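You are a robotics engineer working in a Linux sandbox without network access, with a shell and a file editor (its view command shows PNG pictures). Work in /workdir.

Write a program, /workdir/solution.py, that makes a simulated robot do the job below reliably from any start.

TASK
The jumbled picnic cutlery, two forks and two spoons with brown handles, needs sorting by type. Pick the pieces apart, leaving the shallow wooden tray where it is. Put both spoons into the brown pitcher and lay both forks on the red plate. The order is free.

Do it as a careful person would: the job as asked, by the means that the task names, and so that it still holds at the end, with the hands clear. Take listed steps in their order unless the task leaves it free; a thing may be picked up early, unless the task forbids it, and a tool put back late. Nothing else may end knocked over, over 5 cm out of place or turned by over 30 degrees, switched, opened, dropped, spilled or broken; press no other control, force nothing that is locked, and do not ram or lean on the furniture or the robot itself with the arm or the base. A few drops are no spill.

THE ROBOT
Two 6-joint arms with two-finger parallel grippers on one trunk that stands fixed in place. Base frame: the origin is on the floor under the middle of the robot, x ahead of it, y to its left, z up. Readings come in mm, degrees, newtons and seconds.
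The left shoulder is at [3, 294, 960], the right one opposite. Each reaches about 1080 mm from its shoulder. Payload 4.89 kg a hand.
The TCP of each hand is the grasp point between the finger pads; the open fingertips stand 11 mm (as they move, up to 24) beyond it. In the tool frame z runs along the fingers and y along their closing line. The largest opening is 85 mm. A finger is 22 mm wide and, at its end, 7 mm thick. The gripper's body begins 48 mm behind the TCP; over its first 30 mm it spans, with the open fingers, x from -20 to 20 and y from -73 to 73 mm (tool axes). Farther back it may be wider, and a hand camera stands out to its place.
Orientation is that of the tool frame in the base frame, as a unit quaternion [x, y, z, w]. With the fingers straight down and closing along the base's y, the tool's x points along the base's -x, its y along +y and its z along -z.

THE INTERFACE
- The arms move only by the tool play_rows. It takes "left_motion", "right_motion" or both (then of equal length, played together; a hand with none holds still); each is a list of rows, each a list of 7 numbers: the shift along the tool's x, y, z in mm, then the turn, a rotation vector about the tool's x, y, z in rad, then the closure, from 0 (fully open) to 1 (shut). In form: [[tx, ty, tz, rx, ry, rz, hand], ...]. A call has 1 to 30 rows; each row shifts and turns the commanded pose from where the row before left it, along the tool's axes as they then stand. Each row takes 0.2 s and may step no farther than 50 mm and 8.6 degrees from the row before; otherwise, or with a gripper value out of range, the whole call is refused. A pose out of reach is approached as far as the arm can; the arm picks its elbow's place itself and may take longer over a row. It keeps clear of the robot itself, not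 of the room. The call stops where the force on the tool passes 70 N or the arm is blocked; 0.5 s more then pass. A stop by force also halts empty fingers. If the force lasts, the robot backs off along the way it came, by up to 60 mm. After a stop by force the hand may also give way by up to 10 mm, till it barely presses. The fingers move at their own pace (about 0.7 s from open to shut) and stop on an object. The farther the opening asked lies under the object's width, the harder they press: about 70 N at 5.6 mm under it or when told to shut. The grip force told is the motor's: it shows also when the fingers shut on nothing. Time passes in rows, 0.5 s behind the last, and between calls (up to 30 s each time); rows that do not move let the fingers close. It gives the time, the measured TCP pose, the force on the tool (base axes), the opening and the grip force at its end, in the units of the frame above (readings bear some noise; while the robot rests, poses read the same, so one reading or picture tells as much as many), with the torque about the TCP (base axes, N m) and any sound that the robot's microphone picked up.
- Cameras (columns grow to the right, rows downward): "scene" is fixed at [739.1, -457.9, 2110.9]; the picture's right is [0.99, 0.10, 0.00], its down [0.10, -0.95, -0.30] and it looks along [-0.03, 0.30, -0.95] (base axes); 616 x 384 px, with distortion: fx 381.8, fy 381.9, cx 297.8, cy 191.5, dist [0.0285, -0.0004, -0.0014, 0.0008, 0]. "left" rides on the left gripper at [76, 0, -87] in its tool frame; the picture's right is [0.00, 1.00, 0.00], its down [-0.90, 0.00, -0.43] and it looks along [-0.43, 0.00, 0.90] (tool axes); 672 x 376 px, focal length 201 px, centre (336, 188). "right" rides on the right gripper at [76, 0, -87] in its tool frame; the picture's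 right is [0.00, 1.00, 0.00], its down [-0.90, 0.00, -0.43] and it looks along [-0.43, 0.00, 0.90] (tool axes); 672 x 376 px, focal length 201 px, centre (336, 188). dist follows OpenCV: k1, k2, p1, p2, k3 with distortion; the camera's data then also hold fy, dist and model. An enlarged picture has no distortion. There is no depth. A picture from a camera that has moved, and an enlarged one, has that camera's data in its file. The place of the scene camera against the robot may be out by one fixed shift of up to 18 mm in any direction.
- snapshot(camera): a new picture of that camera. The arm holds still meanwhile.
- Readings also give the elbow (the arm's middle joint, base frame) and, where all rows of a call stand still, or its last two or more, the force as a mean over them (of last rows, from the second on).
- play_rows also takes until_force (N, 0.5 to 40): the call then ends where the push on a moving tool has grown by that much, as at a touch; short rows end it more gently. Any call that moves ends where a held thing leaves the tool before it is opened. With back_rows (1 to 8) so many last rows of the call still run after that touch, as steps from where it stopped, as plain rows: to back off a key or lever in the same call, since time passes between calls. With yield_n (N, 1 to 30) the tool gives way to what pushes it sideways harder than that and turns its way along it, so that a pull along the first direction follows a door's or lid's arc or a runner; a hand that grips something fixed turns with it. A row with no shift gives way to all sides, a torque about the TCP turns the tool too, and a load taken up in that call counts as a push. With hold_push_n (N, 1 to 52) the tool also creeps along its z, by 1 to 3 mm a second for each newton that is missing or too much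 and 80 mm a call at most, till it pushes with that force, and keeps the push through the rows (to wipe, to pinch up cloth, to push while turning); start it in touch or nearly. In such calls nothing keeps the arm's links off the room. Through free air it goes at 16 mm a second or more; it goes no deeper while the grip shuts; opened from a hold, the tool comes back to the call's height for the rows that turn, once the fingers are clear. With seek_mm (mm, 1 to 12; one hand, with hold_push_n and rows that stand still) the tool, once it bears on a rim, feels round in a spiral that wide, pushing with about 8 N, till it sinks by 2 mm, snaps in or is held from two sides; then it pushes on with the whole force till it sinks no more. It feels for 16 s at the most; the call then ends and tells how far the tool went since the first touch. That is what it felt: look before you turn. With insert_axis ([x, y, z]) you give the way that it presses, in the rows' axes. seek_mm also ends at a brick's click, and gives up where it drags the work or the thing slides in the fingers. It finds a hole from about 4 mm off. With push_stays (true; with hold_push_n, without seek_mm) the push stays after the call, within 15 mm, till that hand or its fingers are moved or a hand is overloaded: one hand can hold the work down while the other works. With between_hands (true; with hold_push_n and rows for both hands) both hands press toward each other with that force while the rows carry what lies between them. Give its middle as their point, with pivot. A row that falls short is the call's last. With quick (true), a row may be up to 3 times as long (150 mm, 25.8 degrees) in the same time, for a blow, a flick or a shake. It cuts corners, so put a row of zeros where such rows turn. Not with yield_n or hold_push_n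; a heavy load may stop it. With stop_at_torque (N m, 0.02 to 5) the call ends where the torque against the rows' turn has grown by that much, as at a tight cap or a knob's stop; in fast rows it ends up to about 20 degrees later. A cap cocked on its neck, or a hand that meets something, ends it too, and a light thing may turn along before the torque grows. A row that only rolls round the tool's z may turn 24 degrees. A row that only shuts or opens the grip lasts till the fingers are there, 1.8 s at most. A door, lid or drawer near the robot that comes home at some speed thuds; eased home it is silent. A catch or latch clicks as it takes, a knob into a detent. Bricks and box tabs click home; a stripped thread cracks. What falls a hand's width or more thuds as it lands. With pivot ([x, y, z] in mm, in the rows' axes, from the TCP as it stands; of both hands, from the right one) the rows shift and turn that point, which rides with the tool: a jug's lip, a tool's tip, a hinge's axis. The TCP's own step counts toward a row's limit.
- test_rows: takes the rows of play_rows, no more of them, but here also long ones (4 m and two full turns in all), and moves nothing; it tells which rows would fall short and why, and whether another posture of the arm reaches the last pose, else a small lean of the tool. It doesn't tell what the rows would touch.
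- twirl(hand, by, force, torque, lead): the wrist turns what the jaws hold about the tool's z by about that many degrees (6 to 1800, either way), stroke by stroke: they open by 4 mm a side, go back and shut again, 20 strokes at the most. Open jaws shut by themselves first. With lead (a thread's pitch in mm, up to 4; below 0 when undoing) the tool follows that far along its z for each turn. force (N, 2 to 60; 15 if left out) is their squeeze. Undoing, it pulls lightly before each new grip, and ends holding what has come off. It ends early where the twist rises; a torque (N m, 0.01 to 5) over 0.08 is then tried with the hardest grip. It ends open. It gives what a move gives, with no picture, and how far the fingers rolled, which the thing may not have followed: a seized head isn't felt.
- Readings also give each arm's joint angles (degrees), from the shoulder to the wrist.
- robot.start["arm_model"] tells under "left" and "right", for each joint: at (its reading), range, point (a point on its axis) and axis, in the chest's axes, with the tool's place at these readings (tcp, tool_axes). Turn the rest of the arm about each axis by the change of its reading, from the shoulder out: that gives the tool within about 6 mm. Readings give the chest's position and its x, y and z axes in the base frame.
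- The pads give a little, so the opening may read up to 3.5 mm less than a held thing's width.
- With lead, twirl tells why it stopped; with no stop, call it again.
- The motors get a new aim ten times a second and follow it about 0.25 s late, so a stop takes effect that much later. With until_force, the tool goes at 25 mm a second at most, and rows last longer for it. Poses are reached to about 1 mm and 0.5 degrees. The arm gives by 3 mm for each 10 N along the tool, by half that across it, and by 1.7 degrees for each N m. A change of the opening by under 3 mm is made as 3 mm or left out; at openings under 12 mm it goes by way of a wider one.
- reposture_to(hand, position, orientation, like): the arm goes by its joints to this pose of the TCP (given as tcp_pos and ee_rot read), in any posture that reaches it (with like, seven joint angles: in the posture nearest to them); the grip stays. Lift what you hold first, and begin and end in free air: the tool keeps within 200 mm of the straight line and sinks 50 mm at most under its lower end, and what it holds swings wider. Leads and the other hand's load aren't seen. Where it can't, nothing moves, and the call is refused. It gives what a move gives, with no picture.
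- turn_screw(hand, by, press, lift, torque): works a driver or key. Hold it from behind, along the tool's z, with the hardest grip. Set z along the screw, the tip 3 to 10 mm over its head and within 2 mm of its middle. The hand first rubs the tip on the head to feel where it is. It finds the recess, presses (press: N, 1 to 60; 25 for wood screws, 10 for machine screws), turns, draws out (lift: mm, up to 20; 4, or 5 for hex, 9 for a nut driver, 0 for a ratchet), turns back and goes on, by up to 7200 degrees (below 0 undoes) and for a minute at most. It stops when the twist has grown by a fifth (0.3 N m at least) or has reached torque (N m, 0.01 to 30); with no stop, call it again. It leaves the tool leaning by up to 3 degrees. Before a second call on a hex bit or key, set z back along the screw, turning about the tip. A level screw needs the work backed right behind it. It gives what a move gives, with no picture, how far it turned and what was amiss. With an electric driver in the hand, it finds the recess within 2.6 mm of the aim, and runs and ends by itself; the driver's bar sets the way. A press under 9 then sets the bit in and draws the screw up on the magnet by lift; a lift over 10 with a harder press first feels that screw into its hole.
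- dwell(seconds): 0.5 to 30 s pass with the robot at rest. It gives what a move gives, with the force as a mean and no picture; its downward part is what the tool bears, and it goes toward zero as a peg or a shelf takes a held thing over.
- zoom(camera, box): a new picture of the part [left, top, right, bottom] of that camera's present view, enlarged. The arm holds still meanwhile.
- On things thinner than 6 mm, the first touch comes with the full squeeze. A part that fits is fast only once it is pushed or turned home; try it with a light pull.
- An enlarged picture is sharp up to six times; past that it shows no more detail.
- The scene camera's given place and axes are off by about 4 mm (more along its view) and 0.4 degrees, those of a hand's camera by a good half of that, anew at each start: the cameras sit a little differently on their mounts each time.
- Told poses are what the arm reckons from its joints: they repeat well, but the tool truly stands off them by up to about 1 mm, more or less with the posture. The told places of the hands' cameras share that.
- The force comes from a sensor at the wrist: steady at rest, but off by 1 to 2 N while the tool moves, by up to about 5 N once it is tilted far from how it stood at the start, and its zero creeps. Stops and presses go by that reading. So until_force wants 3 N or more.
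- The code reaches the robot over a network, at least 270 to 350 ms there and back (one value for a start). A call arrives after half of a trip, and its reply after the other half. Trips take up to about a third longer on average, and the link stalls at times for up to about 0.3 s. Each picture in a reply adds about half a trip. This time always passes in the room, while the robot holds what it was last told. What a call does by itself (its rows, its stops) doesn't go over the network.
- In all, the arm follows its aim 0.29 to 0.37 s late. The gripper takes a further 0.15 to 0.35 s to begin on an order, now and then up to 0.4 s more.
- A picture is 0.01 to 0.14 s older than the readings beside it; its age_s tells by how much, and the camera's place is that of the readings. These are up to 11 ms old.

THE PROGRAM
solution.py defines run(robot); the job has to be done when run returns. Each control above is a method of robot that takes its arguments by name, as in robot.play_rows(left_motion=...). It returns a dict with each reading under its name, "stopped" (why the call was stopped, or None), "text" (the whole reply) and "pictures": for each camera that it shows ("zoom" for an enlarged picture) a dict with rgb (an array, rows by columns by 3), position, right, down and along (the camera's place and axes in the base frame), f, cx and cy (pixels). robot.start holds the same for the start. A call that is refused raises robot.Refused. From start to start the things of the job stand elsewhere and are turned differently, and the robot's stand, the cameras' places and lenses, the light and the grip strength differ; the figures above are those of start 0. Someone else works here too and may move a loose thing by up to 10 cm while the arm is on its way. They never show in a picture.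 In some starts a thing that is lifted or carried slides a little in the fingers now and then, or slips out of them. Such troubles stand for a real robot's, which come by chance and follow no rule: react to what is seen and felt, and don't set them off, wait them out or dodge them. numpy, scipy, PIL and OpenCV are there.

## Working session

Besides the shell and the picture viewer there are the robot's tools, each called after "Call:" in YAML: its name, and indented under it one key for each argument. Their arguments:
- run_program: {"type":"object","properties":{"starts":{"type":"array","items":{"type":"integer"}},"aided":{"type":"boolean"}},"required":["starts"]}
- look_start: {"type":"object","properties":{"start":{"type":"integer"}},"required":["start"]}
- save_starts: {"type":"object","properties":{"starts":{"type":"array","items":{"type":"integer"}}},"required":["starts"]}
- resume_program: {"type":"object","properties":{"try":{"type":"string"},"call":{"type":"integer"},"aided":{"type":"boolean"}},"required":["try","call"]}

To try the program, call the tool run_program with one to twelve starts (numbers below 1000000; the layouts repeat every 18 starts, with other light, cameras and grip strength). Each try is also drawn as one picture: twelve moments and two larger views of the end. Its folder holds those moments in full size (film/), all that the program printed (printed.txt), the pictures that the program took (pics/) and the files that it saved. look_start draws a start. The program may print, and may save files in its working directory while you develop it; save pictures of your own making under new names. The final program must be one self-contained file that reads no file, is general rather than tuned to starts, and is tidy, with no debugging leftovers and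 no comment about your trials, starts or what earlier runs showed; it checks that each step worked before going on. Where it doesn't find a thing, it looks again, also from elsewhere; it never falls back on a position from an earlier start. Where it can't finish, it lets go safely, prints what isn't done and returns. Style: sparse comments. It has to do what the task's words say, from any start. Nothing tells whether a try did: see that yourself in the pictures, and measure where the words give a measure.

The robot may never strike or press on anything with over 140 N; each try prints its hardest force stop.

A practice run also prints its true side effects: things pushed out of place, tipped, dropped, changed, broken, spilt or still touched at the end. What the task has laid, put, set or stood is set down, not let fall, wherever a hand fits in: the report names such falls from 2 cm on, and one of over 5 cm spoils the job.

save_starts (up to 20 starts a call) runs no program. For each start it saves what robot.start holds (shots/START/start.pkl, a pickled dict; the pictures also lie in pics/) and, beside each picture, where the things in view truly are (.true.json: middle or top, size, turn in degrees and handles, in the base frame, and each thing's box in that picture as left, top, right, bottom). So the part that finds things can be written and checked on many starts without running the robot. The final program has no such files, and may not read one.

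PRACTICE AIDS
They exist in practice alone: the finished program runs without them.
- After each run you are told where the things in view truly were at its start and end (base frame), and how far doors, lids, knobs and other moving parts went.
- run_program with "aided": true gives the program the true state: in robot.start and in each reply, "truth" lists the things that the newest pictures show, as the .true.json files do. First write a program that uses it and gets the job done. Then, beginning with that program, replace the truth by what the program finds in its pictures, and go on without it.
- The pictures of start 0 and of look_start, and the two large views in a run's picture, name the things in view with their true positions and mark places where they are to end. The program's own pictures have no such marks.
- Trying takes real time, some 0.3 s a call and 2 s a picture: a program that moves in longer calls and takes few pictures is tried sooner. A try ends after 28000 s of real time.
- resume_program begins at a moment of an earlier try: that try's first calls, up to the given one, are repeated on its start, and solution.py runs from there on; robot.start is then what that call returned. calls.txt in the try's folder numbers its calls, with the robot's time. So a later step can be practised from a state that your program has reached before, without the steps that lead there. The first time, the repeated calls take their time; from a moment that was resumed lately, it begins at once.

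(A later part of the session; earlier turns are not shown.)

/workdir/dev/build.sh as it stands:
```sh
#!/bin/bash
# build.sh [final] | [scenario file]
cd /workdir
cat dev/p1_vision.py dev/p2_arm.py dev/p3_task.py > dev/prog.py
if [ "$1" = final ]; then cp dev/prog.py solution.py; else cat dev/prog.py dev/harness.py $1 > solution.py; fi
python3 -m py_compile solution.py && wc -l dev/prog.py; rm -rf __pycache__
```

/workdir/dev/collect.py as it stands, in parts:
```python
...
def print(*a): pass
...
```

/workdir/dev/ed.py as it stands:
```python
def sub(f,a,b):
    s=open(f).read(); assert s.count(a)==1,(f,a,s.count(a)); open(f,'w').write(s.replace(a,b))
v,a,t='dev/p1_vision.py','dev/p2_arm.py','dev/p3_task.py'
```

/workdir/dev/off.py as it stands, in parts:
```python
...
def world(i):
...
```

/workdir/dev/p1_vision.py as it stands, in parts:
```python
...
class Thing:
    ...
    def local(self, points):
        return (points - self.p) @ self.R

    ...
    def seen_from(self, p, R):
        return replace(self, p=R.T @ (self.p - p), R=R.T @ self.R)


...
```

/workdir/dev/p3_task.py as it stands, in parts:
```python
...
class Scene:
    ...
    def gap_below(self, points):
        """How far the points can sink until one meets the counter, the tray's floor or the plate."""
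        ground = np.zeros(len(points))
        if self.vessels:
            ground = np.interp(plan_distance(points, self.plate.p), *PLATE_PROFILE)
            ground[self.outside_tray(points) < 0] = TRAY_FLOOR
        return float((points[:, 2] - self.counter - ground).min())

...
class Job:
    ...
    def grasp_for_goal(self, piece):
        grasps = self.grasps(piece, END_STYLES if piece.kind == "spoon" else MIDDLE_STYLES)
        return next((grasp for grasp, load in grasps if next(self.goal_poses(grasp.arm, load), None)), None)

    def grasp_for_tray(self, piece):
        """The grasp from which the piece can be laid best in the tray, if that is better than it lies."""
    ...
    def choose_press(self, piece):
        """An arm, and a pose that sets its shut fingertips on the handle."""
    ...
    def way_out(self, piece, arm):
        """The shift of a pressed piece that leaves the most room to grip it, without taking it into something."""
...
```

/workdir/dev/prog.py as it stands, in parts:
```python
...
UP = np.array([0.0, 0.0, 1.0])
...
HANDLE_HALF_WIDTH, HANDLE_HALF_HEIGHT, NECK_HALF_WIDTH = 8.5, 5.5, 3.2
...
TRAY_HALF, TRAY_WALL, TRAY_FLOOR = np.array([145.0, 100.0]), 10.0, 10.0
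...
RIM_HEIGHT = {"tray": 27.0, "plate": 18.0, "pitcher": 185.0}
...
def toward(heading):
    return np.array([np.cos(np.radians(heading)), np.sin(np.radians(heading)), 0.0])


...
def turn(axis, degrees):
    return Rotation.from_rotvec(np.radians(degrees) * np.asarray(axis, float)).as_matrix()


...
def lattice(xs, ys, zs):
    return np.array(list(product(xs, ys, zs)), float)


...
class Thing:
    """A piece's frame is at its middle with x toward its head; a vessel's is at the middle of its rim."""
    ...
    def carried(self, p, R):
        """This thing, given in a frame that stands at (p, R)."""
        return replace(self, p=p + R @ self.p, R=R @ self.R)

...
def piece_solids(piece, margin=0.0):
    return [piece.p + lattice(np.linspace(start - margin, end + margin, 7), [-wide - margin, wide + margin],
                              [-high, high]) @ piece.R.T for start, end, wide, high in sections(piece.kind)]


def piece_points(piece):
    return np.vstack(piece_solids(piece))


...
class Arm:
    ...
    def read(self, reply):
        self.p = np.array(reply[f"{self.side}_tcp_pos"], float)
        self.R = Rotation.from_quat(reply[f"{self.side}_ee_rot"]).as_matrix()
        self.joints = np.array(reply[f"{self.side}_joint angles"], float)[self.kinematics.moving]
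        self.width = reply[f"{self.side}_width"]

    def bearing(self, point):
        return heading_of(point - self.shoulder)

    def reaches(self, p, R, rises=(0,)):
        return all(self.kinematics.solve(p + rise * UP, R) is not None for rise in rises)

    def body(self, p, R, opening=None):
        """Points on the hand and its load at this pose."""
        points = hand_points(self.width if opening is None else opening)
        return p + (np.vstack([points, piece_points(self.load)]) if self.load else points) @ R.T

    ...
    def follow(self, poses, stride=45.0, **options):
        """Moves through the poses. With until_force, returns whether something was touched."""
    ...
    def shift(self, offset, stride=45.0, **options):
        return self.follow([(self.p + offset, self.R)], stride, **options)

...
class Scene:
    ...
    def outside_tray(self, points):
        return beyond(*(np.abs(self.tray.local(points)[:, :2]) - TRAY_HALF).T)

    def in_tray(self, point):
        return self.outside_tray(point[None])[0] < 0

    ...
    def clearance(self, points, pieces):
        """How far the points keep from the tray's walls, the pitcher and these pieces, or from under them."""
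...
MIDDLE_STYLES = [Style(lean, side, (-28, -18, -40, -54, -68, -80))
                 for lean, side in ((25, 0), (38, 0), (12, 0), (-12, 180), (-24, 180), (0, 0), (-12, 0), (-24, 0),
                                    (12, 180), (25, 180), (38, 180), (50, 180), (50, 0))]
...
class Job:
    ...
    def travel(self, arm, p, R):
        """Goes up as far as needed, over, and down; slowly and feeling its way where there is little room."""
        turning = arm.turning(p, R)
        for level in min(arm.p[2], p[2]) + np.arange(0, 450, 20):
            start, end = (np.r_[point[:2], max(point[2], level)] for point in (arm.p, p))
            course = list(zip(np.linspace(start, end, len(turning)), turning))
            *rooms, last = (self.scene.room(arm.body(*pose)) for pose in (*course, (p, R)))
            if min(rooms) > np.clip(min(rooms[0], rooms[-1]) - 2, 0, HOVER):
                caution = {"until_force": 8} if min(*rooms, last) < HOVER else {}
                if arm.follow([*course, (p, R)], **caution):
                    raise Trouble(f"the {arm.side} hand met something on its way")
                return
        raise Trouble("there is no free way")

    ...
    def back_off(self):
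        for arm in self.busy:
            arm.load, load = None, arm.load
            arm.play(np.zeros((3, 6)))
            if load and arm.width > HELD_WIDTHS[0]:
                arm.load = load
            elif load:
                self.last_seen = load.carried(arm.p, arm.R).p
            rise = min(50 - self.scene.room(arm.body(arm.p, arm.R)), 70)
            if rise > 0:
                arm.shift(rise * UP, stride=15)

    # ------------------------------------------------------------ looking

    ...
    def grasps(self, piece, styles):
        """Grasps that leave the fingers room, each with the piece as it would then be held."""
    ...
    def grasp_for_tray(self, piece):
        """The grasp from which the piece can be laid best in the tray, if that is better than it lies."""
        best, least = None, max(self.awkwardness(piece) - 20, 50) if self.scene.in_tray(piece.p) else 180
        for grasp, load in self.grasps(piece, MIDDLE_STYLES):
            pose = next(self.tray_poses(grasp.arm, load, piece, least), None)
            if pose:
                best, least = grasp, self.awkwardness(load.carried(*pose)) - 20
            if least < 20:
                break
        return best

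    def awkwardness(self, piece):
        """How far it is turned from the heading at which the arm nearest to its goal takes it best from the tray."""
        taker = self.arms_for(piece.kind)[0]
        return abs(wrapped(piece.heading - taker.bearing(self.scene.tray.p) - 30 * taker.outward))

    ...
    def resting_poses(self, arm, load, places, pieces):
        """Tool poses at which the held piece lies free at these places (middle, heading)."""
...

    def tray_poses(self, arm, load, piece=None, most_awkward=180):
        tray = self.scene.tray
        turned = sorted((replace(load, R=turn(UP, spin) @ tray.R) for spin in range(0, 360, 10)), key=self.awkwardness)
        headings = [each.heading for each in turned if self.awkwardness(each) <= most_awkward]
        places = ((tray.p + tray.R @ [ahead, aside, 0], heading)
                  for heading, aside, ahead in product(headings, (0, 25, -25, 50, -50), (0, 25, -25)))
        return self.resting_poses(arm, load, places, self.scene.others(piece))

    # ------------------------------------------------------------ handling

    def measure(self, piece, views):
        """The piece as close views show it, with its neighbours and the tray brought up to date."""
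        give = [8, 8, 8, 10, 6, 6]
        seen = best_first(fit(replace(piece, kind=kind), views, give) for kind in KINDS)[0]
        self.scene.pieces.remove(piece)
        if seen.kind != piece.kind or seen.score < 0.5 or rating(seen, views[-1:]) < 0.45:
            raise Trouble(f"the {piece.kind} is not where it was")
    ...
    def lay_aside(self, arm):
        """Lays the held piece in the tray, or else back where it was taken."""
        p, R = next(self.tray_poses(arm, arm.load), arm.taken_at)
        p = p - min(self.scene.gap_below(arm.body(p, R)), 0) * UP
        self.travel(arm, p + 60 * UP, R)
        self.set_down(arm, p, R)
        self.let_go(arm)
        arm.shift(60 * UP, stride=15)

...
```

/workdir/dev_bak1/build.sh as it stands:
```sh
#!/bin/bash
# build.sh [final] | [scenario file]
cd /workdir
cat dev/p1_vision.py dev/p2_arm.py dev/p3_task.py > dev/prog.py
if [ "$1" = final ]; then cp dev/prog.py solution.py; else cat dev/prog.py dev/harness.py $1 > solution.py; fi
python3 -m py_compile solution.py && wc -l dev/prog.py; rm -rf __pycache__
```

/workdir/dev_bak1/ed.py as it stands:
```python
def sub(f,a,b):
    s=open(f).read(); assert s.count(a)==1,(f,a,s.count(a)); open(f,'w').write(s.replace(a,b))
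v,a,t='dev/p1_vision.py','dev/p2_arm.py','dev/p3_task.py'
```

```bash
cd /workdir && ls runs | tail -15; grep -v '# pic' runs/016_start13/out.txt | cut -c1-190 | head -150
```

```text
015_start29
015_start31
015_start32
015_start34
015_start35
016_start0
016_start1
016_start13
016_start17
016_start2
016_start3
016_start4
016_start5
016_start8
016_start9
FAULTS 13 [('spoon', 'drop', 0.3), ('spoon', 'drop', 0.3)]
> survey t=0
  = find_vessel pitcher pitcher[1006.9  260.7 1080.9] h-0.0 p0.0 r-0 s0.97
  = find_vessel plate plate[ 918.3 -250.7  917.7] h0.0 p0.0 r0 s0.96 err[-3.  1.  8.]
  = find_vessel tray tray[851.8  29.3 924.8] h2.9 p-0.0 r0 s0.83
> inspect [852.  29. 925.] t=6
  > park right t=6
  = find_vessel tray tray[850.8  31.1 924.8] h2.8 p-0.0 r0 s0.89
  = find_pieces [spoon[852.6  -3.6 923.2] h28.3 p3.3 r3 s0.91 err[-0.  1. -2.]; fork[851.6  -3.5 914.9] h3.0 p1.2 r2 s0.91 err[-0.  1.  1.]; spoon[848.2  65.4 925.3] h27.5 p4.1 r2 s0.87 err[
= grasp_for_goal Grasp(left lean45 side0 p[785. -40. 945.] open23 room3.4)
> pick spoon[852.6  -3.6 923.2] h28.3 p3.3 r3 s0.91 err[-0.  1. -2.] Grasp(left lean45 side0 p[785. -40. 945.] open23 room3.4) t=21
  = measure spoon[852.4  -4.7 925.8] h28.3 p4.8 r1 s0.86 err[-1.  0.  1.] last [98. 99. 98. 79.] counter 898.2
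  ~ follow {'until_force': 4} False off [-0.4  0.5 -0.1] F [0.2, 1.3, -1.4]
FAULT ('spoon', 'drop', 0.3)
= check_load left [37.5 -0.1 71.5] droop 39.8 s0.94 w18.0
> put_in_pitcher left t=43
  DROP at [ 800.   37. 1177.]
  !! put_in_pitcher Trouble('the spoon left the fingers')
> back_off t=51
> inspect [850.  30. 925.] t=53
  = find_vessel tray tray[850.3  30.4 925.2] h3.0 p-0.0 r0 s0.86
  = find_pieces [spoon[790.3  39.4 930.1] h98.3 p-2.8 r4 s0.95 err[-1.  1.  2.]; fork[851.8  -3.7 910.5] h2.7 p-1.4 r-2 s0.85 err[-0.  1. -4.]; spoon[853.6  38.1 916.9] h11.1 p-1.2 r8 s0.81 
= grasp_for_goal None
= grasp_for_tray None
> drag spoon[790.3  39.4 930.1] h98.3 p-2.8 r4 s0.95 err[-1.  1.  2.] t=60
  > park left t=60
  = measure spoon[790.6  39.5 928.4] h98.1 p-2.8 r4 s0.96 err[-0.  1.  0.] last [ 97. 100.  94.  99.] counter 899.6
  ~ follow {'until_force': 3} True off [-0.3 -0.5  6.2] F [-1.0, 0.3, 2.1]
  = way_out [-11.  -9.   0.]
  ~ follow {'hold_push_n': 4} False off [ 0.6  1.8 -0.4] F [0.7, 1.8, 5.0]
> inspect [850.  29. 927.] t=97
  = find_vessel tray tray[850.5  29.7 926.6] h2.9 p-0.0 r0 s0.89
  = find_pieces [spoon[780.3  32.  928.6] h98.2 p-1.4 r4 s0.93 err[-1.  1.  1.]; fork[852.6  -4.4 910.1] h2.8 p-1.2 r-1 s0.88 err[ 2.  1. -4.]; spoon[854.6  37.3 916. ] h11.1 p-1.1 r11 s0.84
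= grasp_for_goal None
= grasp_for_tray None
> drag spoon[780.3  32.  928.6] h98.2 p-1.4 r4 s0.93 err[-1.  1.  1.] t=111
  = measure spoon[780.   32.2 930.1] h98.2 p-1.7 r4 s0.96 err[-1.  1.  2.] last [ 93. 100.  94.  98.] counter 899.3
  ~ follow {'until_force': 3} True off [ 0.3 -0.   3.4] F [-0.9, 0.1, 2.6]
  = way_out [14.  2.  0.]
  ~ follow {'hold_push_n': 4} False off [-0.5  0.5  0. ] F [-2.0, 0.5, 4.3]
> inspect [850.  29. 926.] t=144
  = find_vessel tray tray[850.7  29.8 926.3] h2.9 p-0.0 r0 s0.87
  = find_pieces [spoon[793.6  34.4 929.1] h98.6 p-3.2 r4 s0.97 err[-0.  0.  1.]; fork[852.7  -3.8 911.5] h2.7 p-0.9 r-0 s0.88 err[ 1.  1. -3.]; fork[848.5  65.4 914.2] h2.2 p1.2 r6 s0.75 err
= grasp_for_goal None
= grasp_for_tray None
> drag spoon[793.6  34.4 929.1] h98.6 p-3.2 r4 s0.97 err[-0.  0.  1.] t=158
  = measure spoon[793.4  34.6 930.1] h98.3 p-1.9 r4 s0.96 err[-1.  1.  2.] last [ 98. 100.  94.  94.] counter 899.6
  ~ follow {'until_force': 3} True off [0.2 0.1 3.6] F [-0.4, 0.1, 1.8]
  = way_out [-14.  -2.   0.]
  ~ follow {'hold_push_n': 4} False off [-0.1 -0.2 -0.1] F [-0.1, 0.6, 3.5]
> inspect [850.  29. 927.] t=190
  = find_vessel tray tray[850.7  29.8 926.6] h2.9 p-0.0 r0 s0.88
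  = find_pieces [spoon[779.8  32.1 929.1] h98.2 p-0.8 r4 s0.97 err[-0.  1.  1.]; fork[852.7  -3.7 910.7] h2.6 p-0.9 r-2 s0.90 err[ 2.  1. -3.]; fork[849.8  65.5 912.1] h2.5 p0.9 r5 s0.77 err
= grasp_for_goal None
= grasp_for_tray None
> drag spoon[779.8  32.1 929.1] h98.2 p-0.8 r4 s0.97 err[-0.  1.  1.] t=203
  = measure spoon[779.4  32.3 929.5] h98.3 p-2.1 r4 s0.96 err[-1.  1.  1.] last [ 97. 100.  95.  98.] counter 899.8
  ~ follow {'until_force': 3} True off [-0.5  0.2  4.3] F [-1.0, -0.6, 2.0]
  = way_out [14.  2.  0.]
  ~ follow {'hold_push_n': 4} False off [ 0.4  0.1 -0.1] F [-1.7, -0.3, 4.5]
> inspect [850.  29. 927.] t=236
  = find_vessel tray tray[850.7  29.7 926.8] h2.8 p-0.0 r0 s0.87
  = find_pieces [spoon[792.8  33.5 934.2] h98.2 p-0.1 r3 s0.92 err[-1.  1.  6.]; fork[852.7  -3.6 910.9] h2.8 p-1.3 r-3 s0.92 err[ 1.  0. -3.]; spoon[854.7  37.4 917.1] h10.9 p-0.6 r11 s0.83
= grasp_for_goal None
= grasp_for_tray None
> drag spoon[792.8  33.5 934.2] h98.2 p-0.1 r3 s0.92 err[-1.  1.  6.] t=250
  = measure spoon[793.2  34.2 929.7] h98.5 p-1.9 r4 s0.97 err[-1.  1.  2.] last [ 97. 100.  96.  98.] counter 899.6
  ~ follow {'until_force': 3} True off [-0.   0.3  4.3] F [-1.0, -0.1, 2.1]
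  = way_out [-14.  -2.   0.]
  ~ follow {'hold_push_n': 4} False off [ 0.4  0.5 -0.3] F [0.4, 0.8, 5.3]
> inspect [850.  29. 927.] t=282
  = find_vessel tray tray[850.7  29.7 926.6] h2.9 p-0.0 r0 s0.88
  = find_pieces [spoon[780.4  32.4 928.4] h98.3 p-2.9 r5 s0.97 err[-1.  0.  0.]; fork[851.9  -3.5 911.4] h2.8 p-1.1 r-3 s0.91 err[ 1.  1. -3.]; spoon[854.3  37.4 917.1] h10.8 p-0.8 r11 s0.87
= grasp_for_goal None
= grasp_for_tray None
> drag spoon[780.4  32.4 928.4] h98.3 p-2.9 r5 s0.97 err[-1.  0.  0.] t=296
  = measure spoon[779.9  32.6 928.8] h98.2 p-2.4 r4 s0.96 err[-1.  1.  1.] last [ 97. 100.  94.  99.] counter 899.6
  ~ follow {'until_force': 3} True off [-0.1 -0.2  5.4] F [-1.2, 0.3, 1.3]
  = way_out [-14.  -2.   0.]
  ~ follow {'hold_push_n': 4} False off [-0.   1.  -0.2] F [0.5, 0.5, 4.9]
> inspect [850.  29. 927.] t=328
  = find_vessel tray tray[850.5  29.7 926.6] h2.8 p-0.0 r0 s0.88
  = find_pieces [spoon[766.4  31.5 927.8] h98.1 p-1.4 r4 s0.91 err[-1.  1. -0.]; fork[850.9  -3.7 911.3] h3.2 p-1.1 r-1 s0.88 err[ 1.  0. -3.]; spoon[854.6  37.3 915.5] h10.9 p-1.4 r11 s0.83
= grasp_for_goal None
= grasp_for_tray None
> drag spoon[766.4  31.5 927.8] h98.1 p-1.4 r4 s0.91 err[-1.  1. -0.] t=342
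  = measure spoon[767.   31.7 930.1] h98.5 p-1.6 r-3 s0.97 err[-0.  1.  2.] last [ 99. 100.  96.  99.] counter 899.5
  ~ follow {'until_force': 3} True off [-0.1  0.2  3.4] F [-1.3, -0.1, 1.3]
  = way_out [-14.  -2.   0.]
  ~ follow {'hold_push_n': 4} False off [ 0.2  1.2 -0.1] F [1.1, 1.5, 4.4]
> inspect [850.  29. 926.] t=376
  = find_vessel tray tray[850.7  29.6 926.5] h2.9 p-0.0 r0 s0.88
  = find_pieces [spoon[752.6  30.5 928.1] h98.3 p-1.6 r6 s0.97 err[-0.  1.  0.]; fork[849.9  -3.  911.3] h2.4 p-1.5 r-3 s0.91 err[ 1.  1. -3.]; fork[847.7  65.1 915.9] h2.1 p1.7 r8 s0.77 err
= grasp_for_goal None
= grasp_for_tray None
> drag spoon[752.6  30.5 928.1] h98.3 p-1.6 r6 s0.97 err[-0.  1.  0.] t=390
  = measure spoon[752.7  30.9 929.9] h98.6 p-1.7 r-2 s0.97 err[-0.  1.  2.] last [ 96. 100.  95.  99.] counter 899.5
  ~ follow {'until_force': 3} True off [ 0.3 -0.2  3.5] F [-0.8, 0.2, 1.2]
  = way_out [11.  9.  0.]
  ~ follow {'hold_push_n': 4} False off [-0.1 -0.2  0.3] F [-2.6, -1.2, 5.3]
> inspect [850.  29. 927.] t=423
  = find_vessel tray tray[850.7  29.7 926.5] h2.9 p-0.0 r0 s0.87
  = find_pieces [spoon[763.1  39.3 929. ] h98.4 p-3.2 r4 s0.95 err[0. 0. 1.]; fork[850.7  -2.4 911.9] h2.4 p-0.8 r-3 s0.91 err[ 1.  1. -2.]; fork[848.3  65.3 914.1] h2.4 p0.8 r8 s0.76 err[-1
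= grasp_for_goal None
= grasp_for_tray None
> inspect [851.  30. 927.] t=437
  = find_vessel tray tray[850.7  29.6 926.5] h2.9 p-0.0 r0 s0.87
  = find_pieces [spoon[763.1  39.2 928.9] h98.3 p-3.2 r4 s0.95 err[0. 0. 1.]; fork[850.8  -2.4 911.6] h2.3 p-1.1 r-4 s0.93 err[ 1.  1. -2.]; fork[847.8  65.  916.2] h2.3 p2.0 r6 s0.76 err[-1
= grasp_for_goal None
= grasp_for_tray None
> inspect [851.  30. 927.] t=449
  = find_vessel tray tray[850.8  29.8 926.5] h2.9 p-0.0 r0 s0.88
  = find_pieces [spoon[763.2  39.4 928.7] h98.4 p-3.5 r5 s0.95 err[0. 0. 1.]; fork[850.6  -2.4 912. ] h2.4 p-1.0 r-1 s0.90 err[ 1.  1. -2.]; fork[848.3  65.2 914.7] h2.3 p1.2 r3 s0.76 err[-1
= grasp_for_goal None
= grasp_for_tray None
> inspect [851.  30. 927.] t=460
  = find_vessel tray tray[850.9  29.6 926.5] h2.8 p-0.0 r0 s0.88
  = find_pieces [spoon[763.3  39.2 928.9] h98.4 p-3.4 r5 s0.95 err[0. 0. 1.]; fork[850.7  -2.6 912.9] h2.5 p-0.3 r-1 s0.89 err[ 1.  0. -1.]; fork[848.9  65.3 913.8] h2.2 p1.2 r6 s0.77 err[-0
= grasp_for_goal None
= grasp_for_tray None
> inspect [851.  30. 927.] t=472
  = find_vessel tray tray[850.5  29.8 926.5] h2.8 p-0.0 r0 s0.88
  = find_pieces [spoon[762.8  39.4 930.2] h98.2 p-2.4 r4 s0.94 err[-0.  0.  2.]; fork[850.4  -2.2 911.9] h2.3 p-1.0 r-1 s0.90 err[ 0.  1. -2.]; spoon[854.1  37.4 917.5] h10.6 p-0.7 r9 s0.78 
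= grasp_for_goal None
= grasp_for_tray None
> inspect [851.  30. 927.] t=479
  = find_vessel tray tray[850.7  29.8 926.5] h2.8 p-0.0 r0 s0.88
  = find_pieces [spoon[763.1  39.2 929.8] h98.4 p-3.0 r5 s0.96 err[0. 0. 2.]; fork[850.   -2.6 913.7] h2.8 p-0.2 r-0 s0.91 err[-0.  0. -0.]; fork[847.5  65.1 916.3] h2.2 p1.8 r5 s0.77 err[-2
= grasp_for_goal None
= grasp_for_tray None
> inspect [851.  30. 927.] t=486
  = find_vessel tray tray[850.8  29.8 926.5] h2.9 p-0.0 r0 s0.88
  = find_pieces [spoon[763.2  39.4 929. ] h98.4 p-3.3 r4 s0.95 err[0. 0. 1.]; fork[850.3  -2.3 913.3] h2.4 p-0.4 r-1 s0.89 err[ 0.  1. -1.]; spoon[854.2  37.5 917.7] h10.6 p-0.7 r10 s0.79 er
= grasp_for_goal None
= grasp_for_tray None
> inspect [851.  30. 927.] t=493
  = find_vessel tray tray[850.6  29.5 926.5] h2.9 p-0.0 r0 s0.86
  = find_pieces [spoon[763.1  39.3 928.7] h98.4 p-3.0 r5 s0.95 err[0. 0. 1.]; fork[850.8  -2.8 912.1] h2.8 p-0.7 r-1 s0.90 err[ 1.  0. -2.]; spoon[854.2  37.3 917.4] h10.6 p-0.7 r9 s0.85 err
= grasp_for_goal None
= grasp_for_tray None
> inspect [851.  29. 927.] t=500
  = find_vessel tray tray[850.9  29.9 926.5] h2.8 p-0.0 r0 s0.88
  = find_pieces [spoon[763.3  39.5 928.2] h98.5 p-4.1 r6 s0.95 err[0. 0. 0.]; fork[850.1  -2.3 915. ] h2.5 p0.4 r-0 s0.88 err[0. 1. 1.]; fork[848.1  65.3 915.3] h2.2 p1.2 r6 s0.77 err[-1.  0
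= grasp_for_goal Grasp(left lean45 side0 p[784.  26. 937.] open23 room2.1)
> pick spoon[852.4  36.6 919.5] h9.7 p-0.5 r11 s0.81 err[-2.  1.  3.] Grasp(left lean45 side0 p[784.  26. 937.] open23 room2.1) t=507
  > park right t=507
  = measure spoon[852.3  36.7 920.6] h11.0 p0.7 r10 s0.89 err[-2.  1.  4.] last [86. 99. 97. 87.] counter 898.3
  ~ follow {'until_force': 4} False off [-0.2 -0.1  0.3] F [0.7, 1.2, -2.8]
FAULT ('spoon', 'drop', 0.3)
= check_load left [34.6  1.2 62.4] droop 43.8 s0.90 w18.8
```

```bash
cd /workdir && grep -v '# pic' runs/016_start17/out.txt | grep -n -B7 -A3 '!! follow' | cut -c1-200 | head -70; echo; grep -v '# pic' runs/016_start1/out.txt | grep -n -B5 -A2 '!! follow' | cut -c1-200 | head -30; cat dev/off.py; cat dev/t14.py
```

```text
42-  = find_pieces [fork[899.5  54.8 905.2] h6.6 p0.1 r1 s0.92 err[-1. -0.  1.]; spoon[914.1 -13.3 911.7] h36.5 p5.9 r3 s0.89 err[ 0. -0. -2.]; fork[908.4 -14.6 898.4] h6.7 p-3.9 r-1 s0.87 err[ 0. -1.
43-= grasp_for_goal Grasp(left lean45 side0 p[859. -54. 936.] open23 room3.4)
44-> pick spoon[914.1 -13.3 911.7] h36.5 p5.9 r3 s0.89 err[ 0. -0. -2.] Grasp(left lean45 side0 p[859. -54. 936.] open23 room3.4) t=136
45-  = measure spoon[913.5 -13.  913.6] h35.9 p7.0 r4 s0.91 err[-1.  0. -0.] last [98. 99. 86. 98.] counter 890.7
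46-  ~ follow {'until_force': 4} False off [-0.   0.7 -0.3] F [-0.6, 2.0, 0.8]
47-= check_load left [31.  -0.6 66.5] droop 38.0 s0.96 w18.4
48-> put_in_pitcher left t=158
49:  !! follow left to [ 890.  252. 1260.] at [ 856.  -52. 1107.] q [  32.   69.    1.   91.  131. -120.] the left arm did not get where it was sent | None
50-  !! put_in_pitcher Trouble('the left arm did not get where it was sent')
51-> back_off t=165
52-= check_load left [31.2 -0.5 66.9] droop 38.2 s0.95 w18.4
53-> put_in_pitcher left t=168
54:  !! follow left to [ 889.  252. 1260.] at [ 855.  -50. 1116.] q [  32.   69.    1.   91.  131. -120.] the left arm did not get where it was sent | None
55-  !! put_in_pitcher Trouble('the left arm did not get where it was sent')
56-> back_off t=170
57-= check_load left [30.8 -0.7 66.8] droop 38.0 s0.96 w18.0
58-> put_in_pitcher left t=173
59:  !! follow left to [ 890.  253. 1260.] at [ 854.  -49. 1122.] q [  32.   68.    1.   91.  131. -120.] the left arm did not get where it was sent | None
60-  !! put_in_pitcher Trouble('the left arm did not get where it was sent')
61-> back_off t=176
62-= check_load left [31.  -0.8 67.2] droop 38.1 s0.96 w18.0
63-> put_in_pitcher left t=179
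64:  !! follow left to [ 889.  253. 1260.] at [ 853.  -49. 1127.] q [  32.   68.    1.   91.  131. -120.] the left arm did not get where it was sent | None
65-  !! put_in_pitcher Trouble('the left arm did not get where it was sent')
66-> back_off t=182
67-= check_load left [31.2 -0.9 67.7] droop 38.3 s0.95 w18.0
68-> put_in_pitcher left t=184
69:  !! follow left to [ 889.  253. 1260.] at [ 852.  -48. 1133.] q [  32.   68.    1.   91.  131. -121.] the left arm did not get where it was sent | None
70-  !! put_in_pitcher Trouble('the left arm did not get where it was sent')
71-> back_off t=187
72-= check_load left [30.8 -1.  67.5] droop 38.0 s0.96 w18.0
73-> put_in_pitcher left t=190
74:  !! follow left to [ 880.  266. 1254.] at [ 851.  -47. 1138.] q [  32.   67.    1.   91.  131. -121.] the left arm did not get where it was sent | None
75-  !! put_in_pitcher Trouble('the left arm did not get where it was sent')
76-> back_off t=193
77-= check_load left [30.9 -0.6 67.8] droop 38.2 s0.96 w18.0
78-> put_in_pitcher left t=195
79:  !! follow left to [ 889.  253. 1260.] at [ 850.  -45. 1148.] q [  32.   64.    6.   94.  131. -121.] the left arm did not get where it was sent | None
80-  !! put_in_pitcher Trouble('the left arm did not get where it was sent')
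81-> back_off t=198
82-= check_load left [30.7 -0.9 67.8] droop 38.1 s0.95 w18.0
--
88-  = find_pieces [fork[899.8  55.  904.7] h6.9 p-0.1 r1 s0.93 err[-0.  0.  1.]; spoon[914.3 -11.9 910.4] h37.0 p5.3 r3 s0.90 err[ 0. -1. -4.]; fork[908.  -13.8 901.3] h6.3 p-2.0 r0 s0.86 err[-0.  0.
89-= grasp_for_goal Grasp(left lean45 side0 p[859. -53. 936.] open26 room3.3)
90-> pick spoon[914.3 -11.9 910.4] h37.0 p5.3 r3 s0.90 err[ 0. -1. -4.] Grasp(left lean45 side0 p[859. -53. 936.] open26 room3.3) t=220
91-  = measure spoon[913.1 -11.5 913.4] h36.2 p6.9 r3 s0.92 err[-1. -0. -1.] last [98. 99. 88. 98.] counter 890.7
92-  ~ follow {'until_force': 4} False off [ 0.2 -0.4  0.2] F [-1.0, 2.5, 1.3]
93-= check_load left [35.7  0.1 73.9] droop 37.1 s0.96 w18.4
94-> put_in_pitcher left t=243
95:  !! follow left to [ 876.  240. 1268.] at [ 850.  -56. 1109.] q [  33.   69.    1.   90.  131. -119.] the left arm did not get where it was sent | None
96-  !! put_in_pitcher Trouble('the left arm did not get where it was sent')
97-> back_off t=250
98-= check_load left [35.5 -0.4 74. ] droop 37.3 s0.95 w18.4
99-> put_in_pitcher left t=252
100:  !! follow left to [ 875.  241. 1268.] at [ 849.  -54. 1119.] q [  33.   68.    1.   90.  131. -119.] the left arm did not get where it was sent | None
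101-  !! put_in_pitcher Trouble('the left arm did not get where it was sent')
102-> back_off t=255
103-= check_load left [35.5 -0.5 74.2] droop 37.3 s0.95 w18.4
104-> put_in_pitcher left t=258
105:  !! follow left to [ 875.  241. 1268.] at [ 847.  -53. 1128.] q [  33.   67.    2.   90.  131. -119.] the left arm did not get where it was sent | None
106-  !! put_in_pitcher Trouble('the left arm did not get where it was sent')
107-> back_off t=261
108-= check_load left [35.6 -0.3 74.6] droop 37.4 s0.96 w18.4
109-> put_in_pitcher left t=264
110:  !! follow left to [ 861.  254. 1258.] at [ 846.  -52. 1134.] q [  32.   67.    1.   90.  131. -120.] the left arm did not get where it was sent | None
111-  !! put_in_pitcher Trouble('the left arm did not get where it was sent')
112-> back_off t=266
113-= check_load left [35.7 -0.8 74.8] droop 37.4 s0.96 w18.4
114-> put_in_pitcher left t=269
115:  !! follow left to [ 875.  242. 1269.] at [ 845.  -51. 1143.] q [  33.   66.    2.   91.  131. -120.] the left arm did not get where it was sent | None

47-  > park right t=153
48-  = measure spoon[843.2 153.5 930.2] h84.5 p-1.5 r5 s0.84 err[ 0.  3. -1.] last [97. 99. 94. 58.] counter 899.4
49-  ~ follow {'until_force': 4} False off [ 0.6  0.1 -0.5] F [0.6, 0.3, 0.8]
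50-= check_load left [18.2  0.1 19.2] droop 79.0 s0.86 w18.0
51-> lay_aside left t=190
52:  !! follow left to [802.  22. 995.] at [ 840.  133. 1081.] q [ 14.  63.   2.  64. 102. -81.] the left arm did not get where it was sent | None
53-  !! lay_aside Trouble('the left arm did not get where it was sent')
54-> back_off t=193
55:  !! follow left to [ 840.  133. 1105.] at [ 839.  133. 1086.] q [ 14.  63.   1.  63. 102. -81.] the left arm did not get where it was sent | None
56-  !! back_off Trouble('the left arm did not get where it was sent')
57-= check_load left [18.   0.2 18.8] droop 78.7 s0.85 w18.0
58-> lay_aside left t=197
59:  !! follow left to [803.  22. 995.] at [ 837.  134. 1095.] q [ 14.  62.   2.  63. 102. -81.] the left arm did not get where it was sent | None
60-  !! lay_aside Trouble('the left arm did not get where it was sent')
61-> back_off t=199
62:  !! follow left to [ 837.  134. 1116.] at [ 836.  134. 1099.] q [ 14.  62.   1.  63. 102. -81.] the left arm did not get where it was sent | None
63-  !! back_off Trouble('the left arm did not get where it was sent')
64-= check_load left [18.6  0.3 16.8] droop 77.5 s0.82 w18.0
import sys,pickle,json,time,glob; sys.path.insert(0,'dev')
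from prog import *
np.set_printoptions(suppress=True, precision=1, linewidth=200)
class Fake:
    Refused=RuntimeError
    def __init__(s,i): s.start=pickle.load(open(f'shots/{i}/start.pkl','rb'))
def world(i):
    job=Job(Fake(i)); T={}
    for f in glob.glob(f'shots/{i}/pics/*.true.json')+glob.glob(f'shots/{i}/*.true.json'):
        d=json.load(open(f)); d=d if isinstance(d,list) else d.get('things',d)
        for t in d:
            if 'centre' in t: T[(t['name'],tuple(t['centre']))]=t
    T=list(T.values()); sc=job.scene
    for t in T:
        p=np.array(t['centre'],float)
        if t['name'] in('spoon','fork'): sc.pieces.append(Thing(t['name'],p,turn(UP,t['yaw'])@turn([0,1,0],t['tilt']),.9))
        if 'pitcher' in t['name']: p=p-32*toward(t['yaw']); z=t['foot_top_z'][0]; p[2]=z+185; sc.vessels['pitcher']=Thing('pitcher',p,np.eye(3)); sc.counter=z
        if 'plate' in t['name']: p[2]=t['foot_top_z'][0]+18; sc.vessels['plate']=Thing('plate',p,np.eye(3))
    fk=[p for p in sc.pieces if p.kind=='fork']
    sc.vessels['tray']=Thing('tray',np.r_[(fk[0].p+fk[1].p)[:2]/2,z+28],fk[0].R)
    return job
exec(open('dev/off.py').read())
for i in range(18):
    job=world(i); sc=job.scene; t0=time.time(); out=[i,sc.vessels['tray'].p]
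    for k,a in (('tray',((330,400),(20,30,40),12,0,(-50,50))),('plate',((330,400),(20,30,40),12,0,(-50,50))),('pitcher',((230,),(5,10,15,20),26,32,(0,)))):
        for b in (job.arms if k=='tray' else job.arms[:1]):
            job.busy=[b]
            try: arm,ps,R=job.viewpoints(sc.vessels[k].p,*a); out.append('%s%s%.0f'%(k[:2],arm.side[0],np.degrees(np.arcsin(R[2,0]))))
            except Trouble: out.append(k+' NONE')
    while sc.pieces:
        p=job.loose_pieces()[0]; g=job.grasp_for_goal(p) or job.grasp_for_tray(p)
        if g:
            l=p.seen_from(g.p,g.R); ok=next(job.goal_poses(g.arm,l),None)
            out.append('| %s %s L%d s%.0f z%.1f o%d r%.1f %s'%(p.kind[0],g.arm.side[0],g.style.lean,p.local(g.p+g.R@[-11,0,23.6])[0],(g.p+g.R@[-11,0,23.6]-p.along(p.local(g.p)[0]))[2],g.opening,g.room,'' if ok else 'RELAY'))
        else: out.append('| NONE')
        sc.pieces.remove(p)
    print(*out,'%.1fs'%(time.time()-t0))
```

```bash
cd /workdir && cp dev/prog.py dev/prog_016.py && python3 - <<'E'
exec(open('dev/ed.py').read())
# B
sub(a,'''    def body(self, p, R, opening=None):''','''    def within_reach(self, p, R):
        """This pose, drawn toward the shoulder if the arm is too short for it."""
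        nearer = (p - pull * toward(self.bearing(p)) for pull in range(0, 150, 15))
        return next((place for place in nearer if self.reaches(place, R)), p), R

    def body(self, p, R, opening=None):''')
sub(t,'''                if arm.follow([*course, (p, R)], **caution):''','''                if arm.follow([*(arm.within_reach(*pose) for pose in course), (p, R)], **caution):''')
sub(t,'''                arm.shift(rise * UP, stride=15)

    # ---''','''                arm.follow([arm.within_reach(arm.p + rise * UP, arm.R)], stride=15)

    # ---''')
# A
sub(t,'''        best, least = None, max(self.awkwardness(piece) - 20, 50) if self.scene.in_tray(piece.p) else 180
        for grasp, load in self.grasps(piece, MIDDLE_STYLES):
            pose = next(self.tray_poses(grasp.arm, load, piece, least), None)
            if pose:
                best, least = grasp, self.awkwardness(load.carried(*pose)) - 20
            if least < 20:
                break
        return best
''','''        best, limit = None, max(self.awkwardness(piece) - 20, 50) if self.scene.in_tray(piece.p) else 180
        places = self.tray_places(piece)
        for grasp, load in self.grasps(piece, MIDDLE_STYLES):
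            pose = next(self.resting_poses(grasp.arm, load, places, []), None)
            if pose and self.awkwardness(load.carried(*pose)) <= limit:
                best, limit = grasp, self.awkwardness(load.carried(*pose)) - 20
            if limit < 20:
                break
        return best
''')
s=open(t).read(); i=s.index('    def tray_poses'); j=s.index('    # ------------------------------------------------------------ handling')
open(t,'w').write(s[:i]+'''    def tray_places(self, piece):
        """Places for it in the tray, the handiest and freest first. In a full tray they lie across other pieces."""
        tray, others = self.scene.tray, self.scene.others(piece)

        def cost(place):
            solids = *piece_solids(place), piece_solids(place, margin=12)[0]
            room = sum(min(self.scene.clearance(solid, others), 5) for solid in solids)
            return self.awkwardness(place) - 0.7 * room + self.chance.uniform(0, 5 * self.setbacks)

        spots = lattice((0, 25, -25), sorted(range(-60, 61, 15), key=abs), [0])
        spots[:, 2] = TRAY_FLOOR + HANDLE_HALF_HEIGHT - RIM_HEIGHT["tray"]
        places = (Thing(piece.kind, spot, turn(UP, spin)).carried(tray.p, tray.R)
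                  for spot, spin in product(spots, range(0, 360, 10)))
        inside = (place for place in places if self.scene.outside_tray(piece_points(place)).max() < -TRAY_WALL)
        return [(place.p, place.heading) for place in sorted(inside, key=cost)]

'''+s[j:])
sub(t,"next(self.tray_poses(arm, arm.load), arm.taken_at)","next(self.resting_poses(arm, arm.load, self.tray_places(arm.load), []), arm.taken_at)")
E
dev/build.sh; grep -n tray_poses dev/t39.py dev/t40.py; cat dev/t40.py | head -40
```

```text
1360 dev/prog.py
dev/t39.py:22:            l=pc.seen_from(g.p,g.R); sc.pieces=[]; pc=l.carried(*next(job.tray_poses(g.arm,l))); out.append('relay %s%d/%d h%.0f'%(g.arm.side[0],g.style.lean,g.style.side,pc.heading)); continue
dev/t40.py:22:            l=pc.seen_from(g.p,g.R); sc.pieces=[]; pc=l.carried(*next(job.tray_poses(g.arm,l))); out.append('relay %s%d/%d h%.0f'%(g.arm.side[0],g.style.lean,g.style.side,pc.heading)); continue
exec(open('dev/off.py').read())
# random fallen pieces: follow the plan without physics
seed=int(sys.argv[1]); where=sys.argv[2]; rng=np.random.default_rng(seed); ok=0; N=int(sys.argv[3])
for n in range(N):
    i=n%18; job=world(i); sc=job.scene; t0=time.time()
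    kind='spoon'; sc.pieces=[]
    while True:
        h=rng.uniform(100,260)
        if where=='tray': p=sc.tray.p+sc.tray.R@[rng.uniform(-100,100),rng.uniform(-80,80),0]
        else: p=sc.tray.p+[rng.uniform(-80,200),(1 if kind=='spoon' else -1)*rng.uniform(100,330),0]
        pc=Thing(kind,p,turn(UP,h),.9); pts=piece_points(pc); pc.p[2]-=sc.gap_below(pts); pts=piece_points(pc)
        o=sc.outside_tray(pts)
        if where=='tray' and o.max()<-10: break
        if where!='tray' and o.min()>2 and plan_distance(pts,sc.pitcher.p).min()>85 and plan_distance(pts,sc.plate.p).min()>125: break
    out=[i,kind,sc.tray.local(pc.p)[:2].round(),round(h)]; res='FAIL'
    for step in range(3):
        sc.pieces=[pc]
        g=job.grasp_for_goal(pc)
        if g: out.append('goal %s%d/%d'%(g.arm.side[0],g.style.lean,g.style.side)); res='ok'; ok+=1; break
        g=job.grasp_for_tray(pc)
        if g:
            l=pc.seen_from(g.p,g.R); sc.pieces=[]; pc=l.carried(*next(job.tray_poses(g.arm,l))); out.append('relay %s%d/%d h%.0f'%(g.arm.side[0],g.style.lean,g.style.side,pc.heading)); continue
        try:
            arm,p,R=job.choose_press(pc); arm.p,arm.R,arm.width=p,R,0; d=job.way_out(pc,arm); pc=replace(pc,p=pc.p+d); out.append('drag%s'%d[:2].round())
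        except Trouble as e: out.append('nodrag'); break
    print(res,*out,'%.0fs'%(time.time()-t0),flush=True)
print(ok,'of',N)
```

```bash
cd /workdir && sed -i 's/next(job.tray_poses(g.arm,l))/next(job.resting_poses(g.arm,l,job.tray_places(l),[]))/' dev/t39.py dev/t40.py && cat > dev/t47.py <<'E'
exec(open('dev/off.py').read())
# spoon fallen on top of a full tray
seed=int(sys.argv[1]); rng=np.random.default_rng(seed); ok=0; N=int(sys.argv[2])
for n in range(N):
    i=n%18; job=world(i); sc=job.scene; t0=time.time()
    rest=list(sc.pieces); rest.remove([p for p in rest if p.kind=='spoon'][rng.integers(2)])
    def settle(pc):
        for k in range(30):
            if sc.clearance(piece_points(pc),rest)>-1: break
            pc.p[2]+=1
    while True:
        h=rng.uniform(60,320); p=sc.tray.p+sc.tray.R@[rng.uniform(-100,100),rng.uniform(-80,80),0]
        pc=Thing('spoon',p,turn(UP,h),.9); pts=piece_points(pc); pc.p[2]-=sc.gap_below(pts)
        if sc.outside_tray(pts).max()<5: break
    settle(pc); out=[i,sc.tray.local(pc.p).round(),round(h)]; res='FAIL'
    for step in range(4):
        sc.pieces=[pc]+rest
        g=job.grasp_for_goal(pc)
        if g: out.append('goal %s%d/%d r%.1f'%(g.arm.side[0],g.style.lean,g.style.side,g.room)); res='ok'; ok+=1; break
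        g=job.grasp_for_tray(pc)
        if g:
            l=pc.seen_from(g.p,g.R); sc.pieces=list(rest); pc=l.carried(*next(job.resting_poses(g.arm,l,job.tray_places(l),[]))); z=pc.p[2]; settle(pc); out.append('relay %s%d/%d h%.0f %s up%.0f'%(g.arm.side[0],g.style.lean,g.style.side,pc.heading,sc.tray.local(pc.p)[:2].round(),pc.p[2]-z)); continue
        try:
            arm,p,R=job.choose_press(pc); arm.p,arm.R,arm.width=p,R,0; d=job.way_out(pc,arm); pc=replace(pc,p=pc.p+d); out.append('drag%s'%d[:2].round())
        except Trouble as e: out.append('nodrag'); break
    print(res,*out,'%.0fs'%(time.time()-t0),flush=True)
print(ok,'of',N)
E
(timeout 550 python3 dev/t47.py 1 18 > /tmp/a.txt 2>&1 &) ; timeout 550 python3 dev/t39.py 3 counter 18 | tail -20; sleep 5; cat /tmp/a.txt
```

```text
ok 14 spoon [-45. 330.] -75 goal l45/0 0s
ok 1 spoon [  3. 305.] -73 goal l45/0 0s
ok 11 fork [ 154. -129.] 13 goal r-12/180 0s
ok 10 spoon [ -7. 278.] 32 goal l45/0 0s
ok 15 spoon [ 34. 284.] 96 relay l38/180 h45 goal l45/0 4s
ok 16 fork [ -28. -141.] 16 goal r-12/180 0s
ok 12 spoon [ 46. 199.] -61 goal l45/0 0s
ok 17 spoon [-13. 320.] 159 relay l0/0 h6 goal l45/0 1s
ok 9 fork [ 156. -142.] -115 goal r-24/0 0s
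ok 0 spoon [-70. 279.] -137 relay l25/0 h-3 goal l45/0 0s
ok 3 spoon [-10. 300.] -47 goal l45/0 0s
ok 0 fork [ 110. -165.] -22 goal r25/0 0s
ok 8 spoon [-17. 275.] 67 goal l45/0 0s
ok 3 spoon [-47. 167.] 0 goal l39/0 0s
ok 7 fork [ 105. -287.] -71 goal r50/0 0s
ok 5 spoon [-23. 165.] -175 relay l0/0 h-1 goal l45/0 1s
ok 12 spoon [-40. 271.] -77 goal l45/0 0s
ok 10 fork [ -21. -301.] 66 goal r25/0 0s
18 of 18
ok 0 [ 10. -76.  13.] 166 relay r0/0 h-3 [-25.  -0.] up14 goal l45/0 r4.6 3s
ok 1 [-39.  -7.  12.] 265 goal l45/0 r14.8 0s
ok 2 [-44.  -2.  12.] 255 goal l39/0 r5.8 0s
ok 3 [-45. -54.  10.] 201 relay l12/0 h3 [-25.  -0.] up12 goal l45/0 r4.8 1s
ok 4 [ 6. -7. 10.] 70 goal r39/0 r3.8 2s
ok 5 [ 2. 40. 14.] 192 relay l-12/0 h-1 [-25.   0.] up24 goal l45/0 r5.2 1s
ok 6 [ 18. -76.  14.] 170 relay l-24/0 h19 [-25.  30.] up9 goal l45/0 r4.1 2s
ok 7 [-37.  31.   3.] 158 relay l0/0 h3 [-25.  -0.] up14 goal l45/0 r4.6 1s
ok 8 [45. 25.  7.] 159 relay l-12/0 h6 [-25.   0.] up24 goal l45/0 r4.7 1s
```

```bash
cd /workdir && cat /tmp/a.txt | tail -11; python3 - <<'E'
exec(open('dev/ed.py').read())
sub(t,'''        def cost(place):
            solids =''','''        def fits(place):
            points = piece_points(place)
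            return self.scene.clearance(points, []) > 5 and self.scene.clearance(points + 14 * UP, others) > 0

        def cost(place):
            solids =''')
sub(t,'''        inside = (place for place in places if self.scene.outside_tray(piece_points(place)).max() < -TRAY_WALL)
        return [(place.p, place.heading) for place in sorted(inside, key=cost)]
''','''        return [(place.p, place.heading) for place in sorted(filter(fits, places), key=cost)]
''')
E
dev/build.sh; (timeout 550 python3 dev/t40.py 1 tray 18 > /tmp/b.txt 2>&1 &) ; timeout 550 python3 dev/t47.py 1 36;  cat /tmp/b.txt
```

```text
ok 5 [ 2. 40. 14.] 192 relay l-12/0 h-1 [-25.   0.] up24 goal l45/0 r5.2 1s
ok 6 [ 18. -76.  14.] 170 relay l-24/0 h19 [-25.  30.] up9 goal l45/0 r4.1 2s
ok 7 [-37.  31.   3.] 158 relay l0/0 h3 [-25.  -0.] up14 goal l45/0 r4.6 1s
ok 8 [45. 25.  7.] 159 relay l-12/0 h6 [-25.   0.] up24 goal l45/0 r4.7 1s
ok 9 [-32.   7.  12.] 271 goal l45/0 r9.9 0s
ok 10 [33. -7. 13.] 169 relay l0/0 h5 [  0. -30.] up7 goal l39/0 r1.5 1s
ok 11 [-10. -21.  -1.] 155 relay l0/0 h6 [-25.  -0.] up15 goal l45/0 r4.2 1s
ok 12 [-73.   1.  12.] 115 relay l12/0 h-1 [-25.   0.] up12 goal l45/0 r4.7 3s
ok 13 [-41.  56.   5.] 164 relay l0/0 h3 [-25.  -0.] up12 goal l45/0 r4.7 1s
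ok 14 [-38. -17.  13.] 196 relay l25/0 h6 [  0. -30.] up7 goal l39/0 r1.5 1s
ok 15 [-24.   1.   5.] 159 relay l0/0 h5 [-25.  15.] up14 goal l45/0 r6.8 1s
1363 dev/prog.py
ok 0 [ 10. -76.  13.] 166 relay r0/0 h-3 [-0. 30.] up12 goal l45/0 r2.8 3s
ok 1 [-39.  -7.  12.] 265 goal l45/0 r14.8 0s
ok 2 [-44.  -2.  12.] 255 goal l39/0 r5.8 0s
ok 3 [-45. -54.  10.] 201 relay l12/0 h3 [ 0. 30.] up10 goal l45/0 r4.2 1s
ok 4 [ 6. -7. 10.] 70 goal r39/0 r3.8 4s
ok 5 [ 2. 40. 14.] 192 relay l-12/0 h9 [-25. -15.] up7 goal l45/0 r2.1 1s
ok 6 [ 18. -76.  14.] 170 relay l-24/0 h19 [-25.  30.] up9 goal l45/0 r4.1 2s
ok 7 [-37.  31.   3.] 158 relay l0/0 h3 [ 0. 30.] up12 goal l45/0 r3.7 1s
ok 8 [45. 25.  7.] 159 relay l-12/0 h6 [-25. -30.] up7 goal l45/0 r2.1 1s
ok 9 [-32.   7.  12.] 271 goal l45/0 r9.9 0s
ok 10 [33. -7. 13.] 169 relay l0/0 h5 [  0. -30.] up7 goal l39/0 r1.5 1s
ok 11 [-10. -21.  -1.] 155 relay l0/0 h6 [ 0. 45.] up11 goal l45/0 r2.2 2s
ok 12 [-73.   1.  12.] 115 relay l12/0 h-1 [ 0. 30.] up9 goal l45/0 r3.3 5s
ok 13 [-41.  56.   5.] 164 relay l0/0 h3 [ 0. 45.] up7 goal l45/0 r2.4 1s
ok 14 [-38. -17.  13.] 196 relay l25/0 h6 [  0. -30.] up7 goal l39/0 r1.5 1s
ok 15 [-24.   1.   5.] 159 relay l0/0 h5 [-25.  15.] up14 goal l45/0 r6.8 1s
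ok 16 [61. 21.  8.] 217 relay l12/0 h5 [-0. 30.] up10 goal l45/0 r4.3 1s
FAIL 17 [-26.  -4.   3.] 176 relay l-24/0 h146 [  0. -15.] up8 drag[-13.  -6.] drag[13.  6.] drag[-13.  -6.] 28s
ok 0 [ 12. -18.   9.] 118 relay r12/0 h-3 [  0. -30.] up8 goal l45/0 r1.5 2s
ok 1 [-62.   6.  12.] 105 relay l12/0 h9 [-25.  15.] up10 goal l45/0 r6.4 1s
ok 2 [-77.  -5.  14.] 90 goal r45/0 r4.4 1s
ok 3 [-45.   8.  11.] 103 goal r39/0 r2.5 2s
ok 4 [-15.  12.  -6.] 190 relay l0/0 h-1 [ 0. 30.] up12 goal l45/0 r3.1 1s
FAIL 5 [-50. -16.  12.] 221 relay l12/0 h-1 [ -0. -30.] up10 relay l25/0 h-1 [ -0. -30.] up7 relay l25/0 h-1 [ -0. -30.] up7 relay l25/0 h-1 [ -0. -30.] up7 3s
ok 6 [ 61. -37.   8.] 210 relay r0/0 h-1 [ -0. -30.] up7 goal l45/0 r0.6 2s
ok 7 [-1.  4.  5.] 123 relay l-12/0 h13 [-25. -15.] up7 goal l45/0 r2.1 1s
ok 8 [83.  2.  7.] 132 relay l-24/0 h26 [-25.  30.] up7 goal l45/0 r4.7 1s
ok 9 [-65.  -2.  11.] 139 goal r45/0 r3.6 1s
ok 10 [-24.  28.  13.] 224 relay l25/0 h5 [  0. -30.] up7 goal l39/0 r1.6 1s
ok 11 [-29.   7.  10.] 113 relay l25/0 h6 [-0. 45.] up8 goal l45/0 r2.4 3s
ok 12 [-23.  18.  -4.] 184 relay l0/0 h-1 [ 0. 30.] up12 goal l45/0 r3.1 1s
ok 13 [-80.  -4.  12.] 125 relay l0/0 h3 [ 0. 45.] up7 goal l45/0 r2.4 1s
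ok 14 [63. -5.  2.] 138 relay l0/0 h6 [-0. 45.] up10 goal l45/0 r2.2 1s
ok 15 [-20. -24.  -2.] 201 relay l0/0 h5 [ 25. -45.] up3 drag[13. -6.] goal l45/0 r0.9 3s
FAIL 16 [-12. -13.   6.] 237 relay l25/0 h5 [  0. -30.] up9 relay l25/0 h5 [  0. -30.] up7 relay l25/0 h5 [  0. -30.] up7 relay l25/0 h5 [  0. -30.] up7 2s
FAIL 17 [-38.   2.  11.] 244 drag[  7. -90.] drag[  7. -90.] relay r-24/0 h-144 [  0. -15.] up5 drag[-11.  -8.] 14s
32 of 36
ok 0 spoon [ 2. 40.] 182 relay r0/0 h-3 goal l45/0 6s
ok 1 spoon [ 31. -11.] 216 relay l-12/0 h9 goal l45/0 1s
ok 2 spoon [33. -7.] 167 relay l0/0 h2 goal l45/0 1s
ok 3 spoon [-10. -21.] 158 relay l0/0 h3 goal l45/0 1s
ok 4 spoon [-37.  12.] 150 relay l12/0 h-1 goal l45/0 1s
ok 5 spoon [39.  3.] 200 relay r-12/0 h-1 goal l45/0 6s
ok 6 spoon [ 28. -19.] 158 relay l-12/0 h-1 goal l45/0 1s
ok 7 spoon [-26.  -4.] 171 relay l0/0 h3 goal l45/0 1s
ok 8 spoon [ 6. 18.] 224 relay l0/0 h6 goal l45/0 1s
ok 9 spoon [ 37. -55.] 169 relay l-12/0 h-5 goal l45/0 1s
ok 10 spoon [-17.  -6.] 135 goal r39/0 0s
ok 11 spoon [10.  9.] 144 relay l12/0 h6 goal l45/0 1s
ok 12 spoon [-15.  12.] 180 relay l0/0 h-1 goal l45/0 1s
ok 13 spoon [-51.  -1.] 131 relay l0/0 h3 goal l45/0 1s
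ok 14 spoon [-4.  7.] 184 relay l12/0 h6 goal l45/0 1s
ok 15 spoon [-12. -10.] 126 relay l0/0 h5 goal l45/0 1s
ok 16 spoon [-24.  28.] 201 relay l25/0 h5 goal l45/0 1s
FAIL 17 spoon [ 28. -19.] 176 relay l38/180 h136 drag[13.  4.] drag[13.  4.] 26s
17 of 18
```

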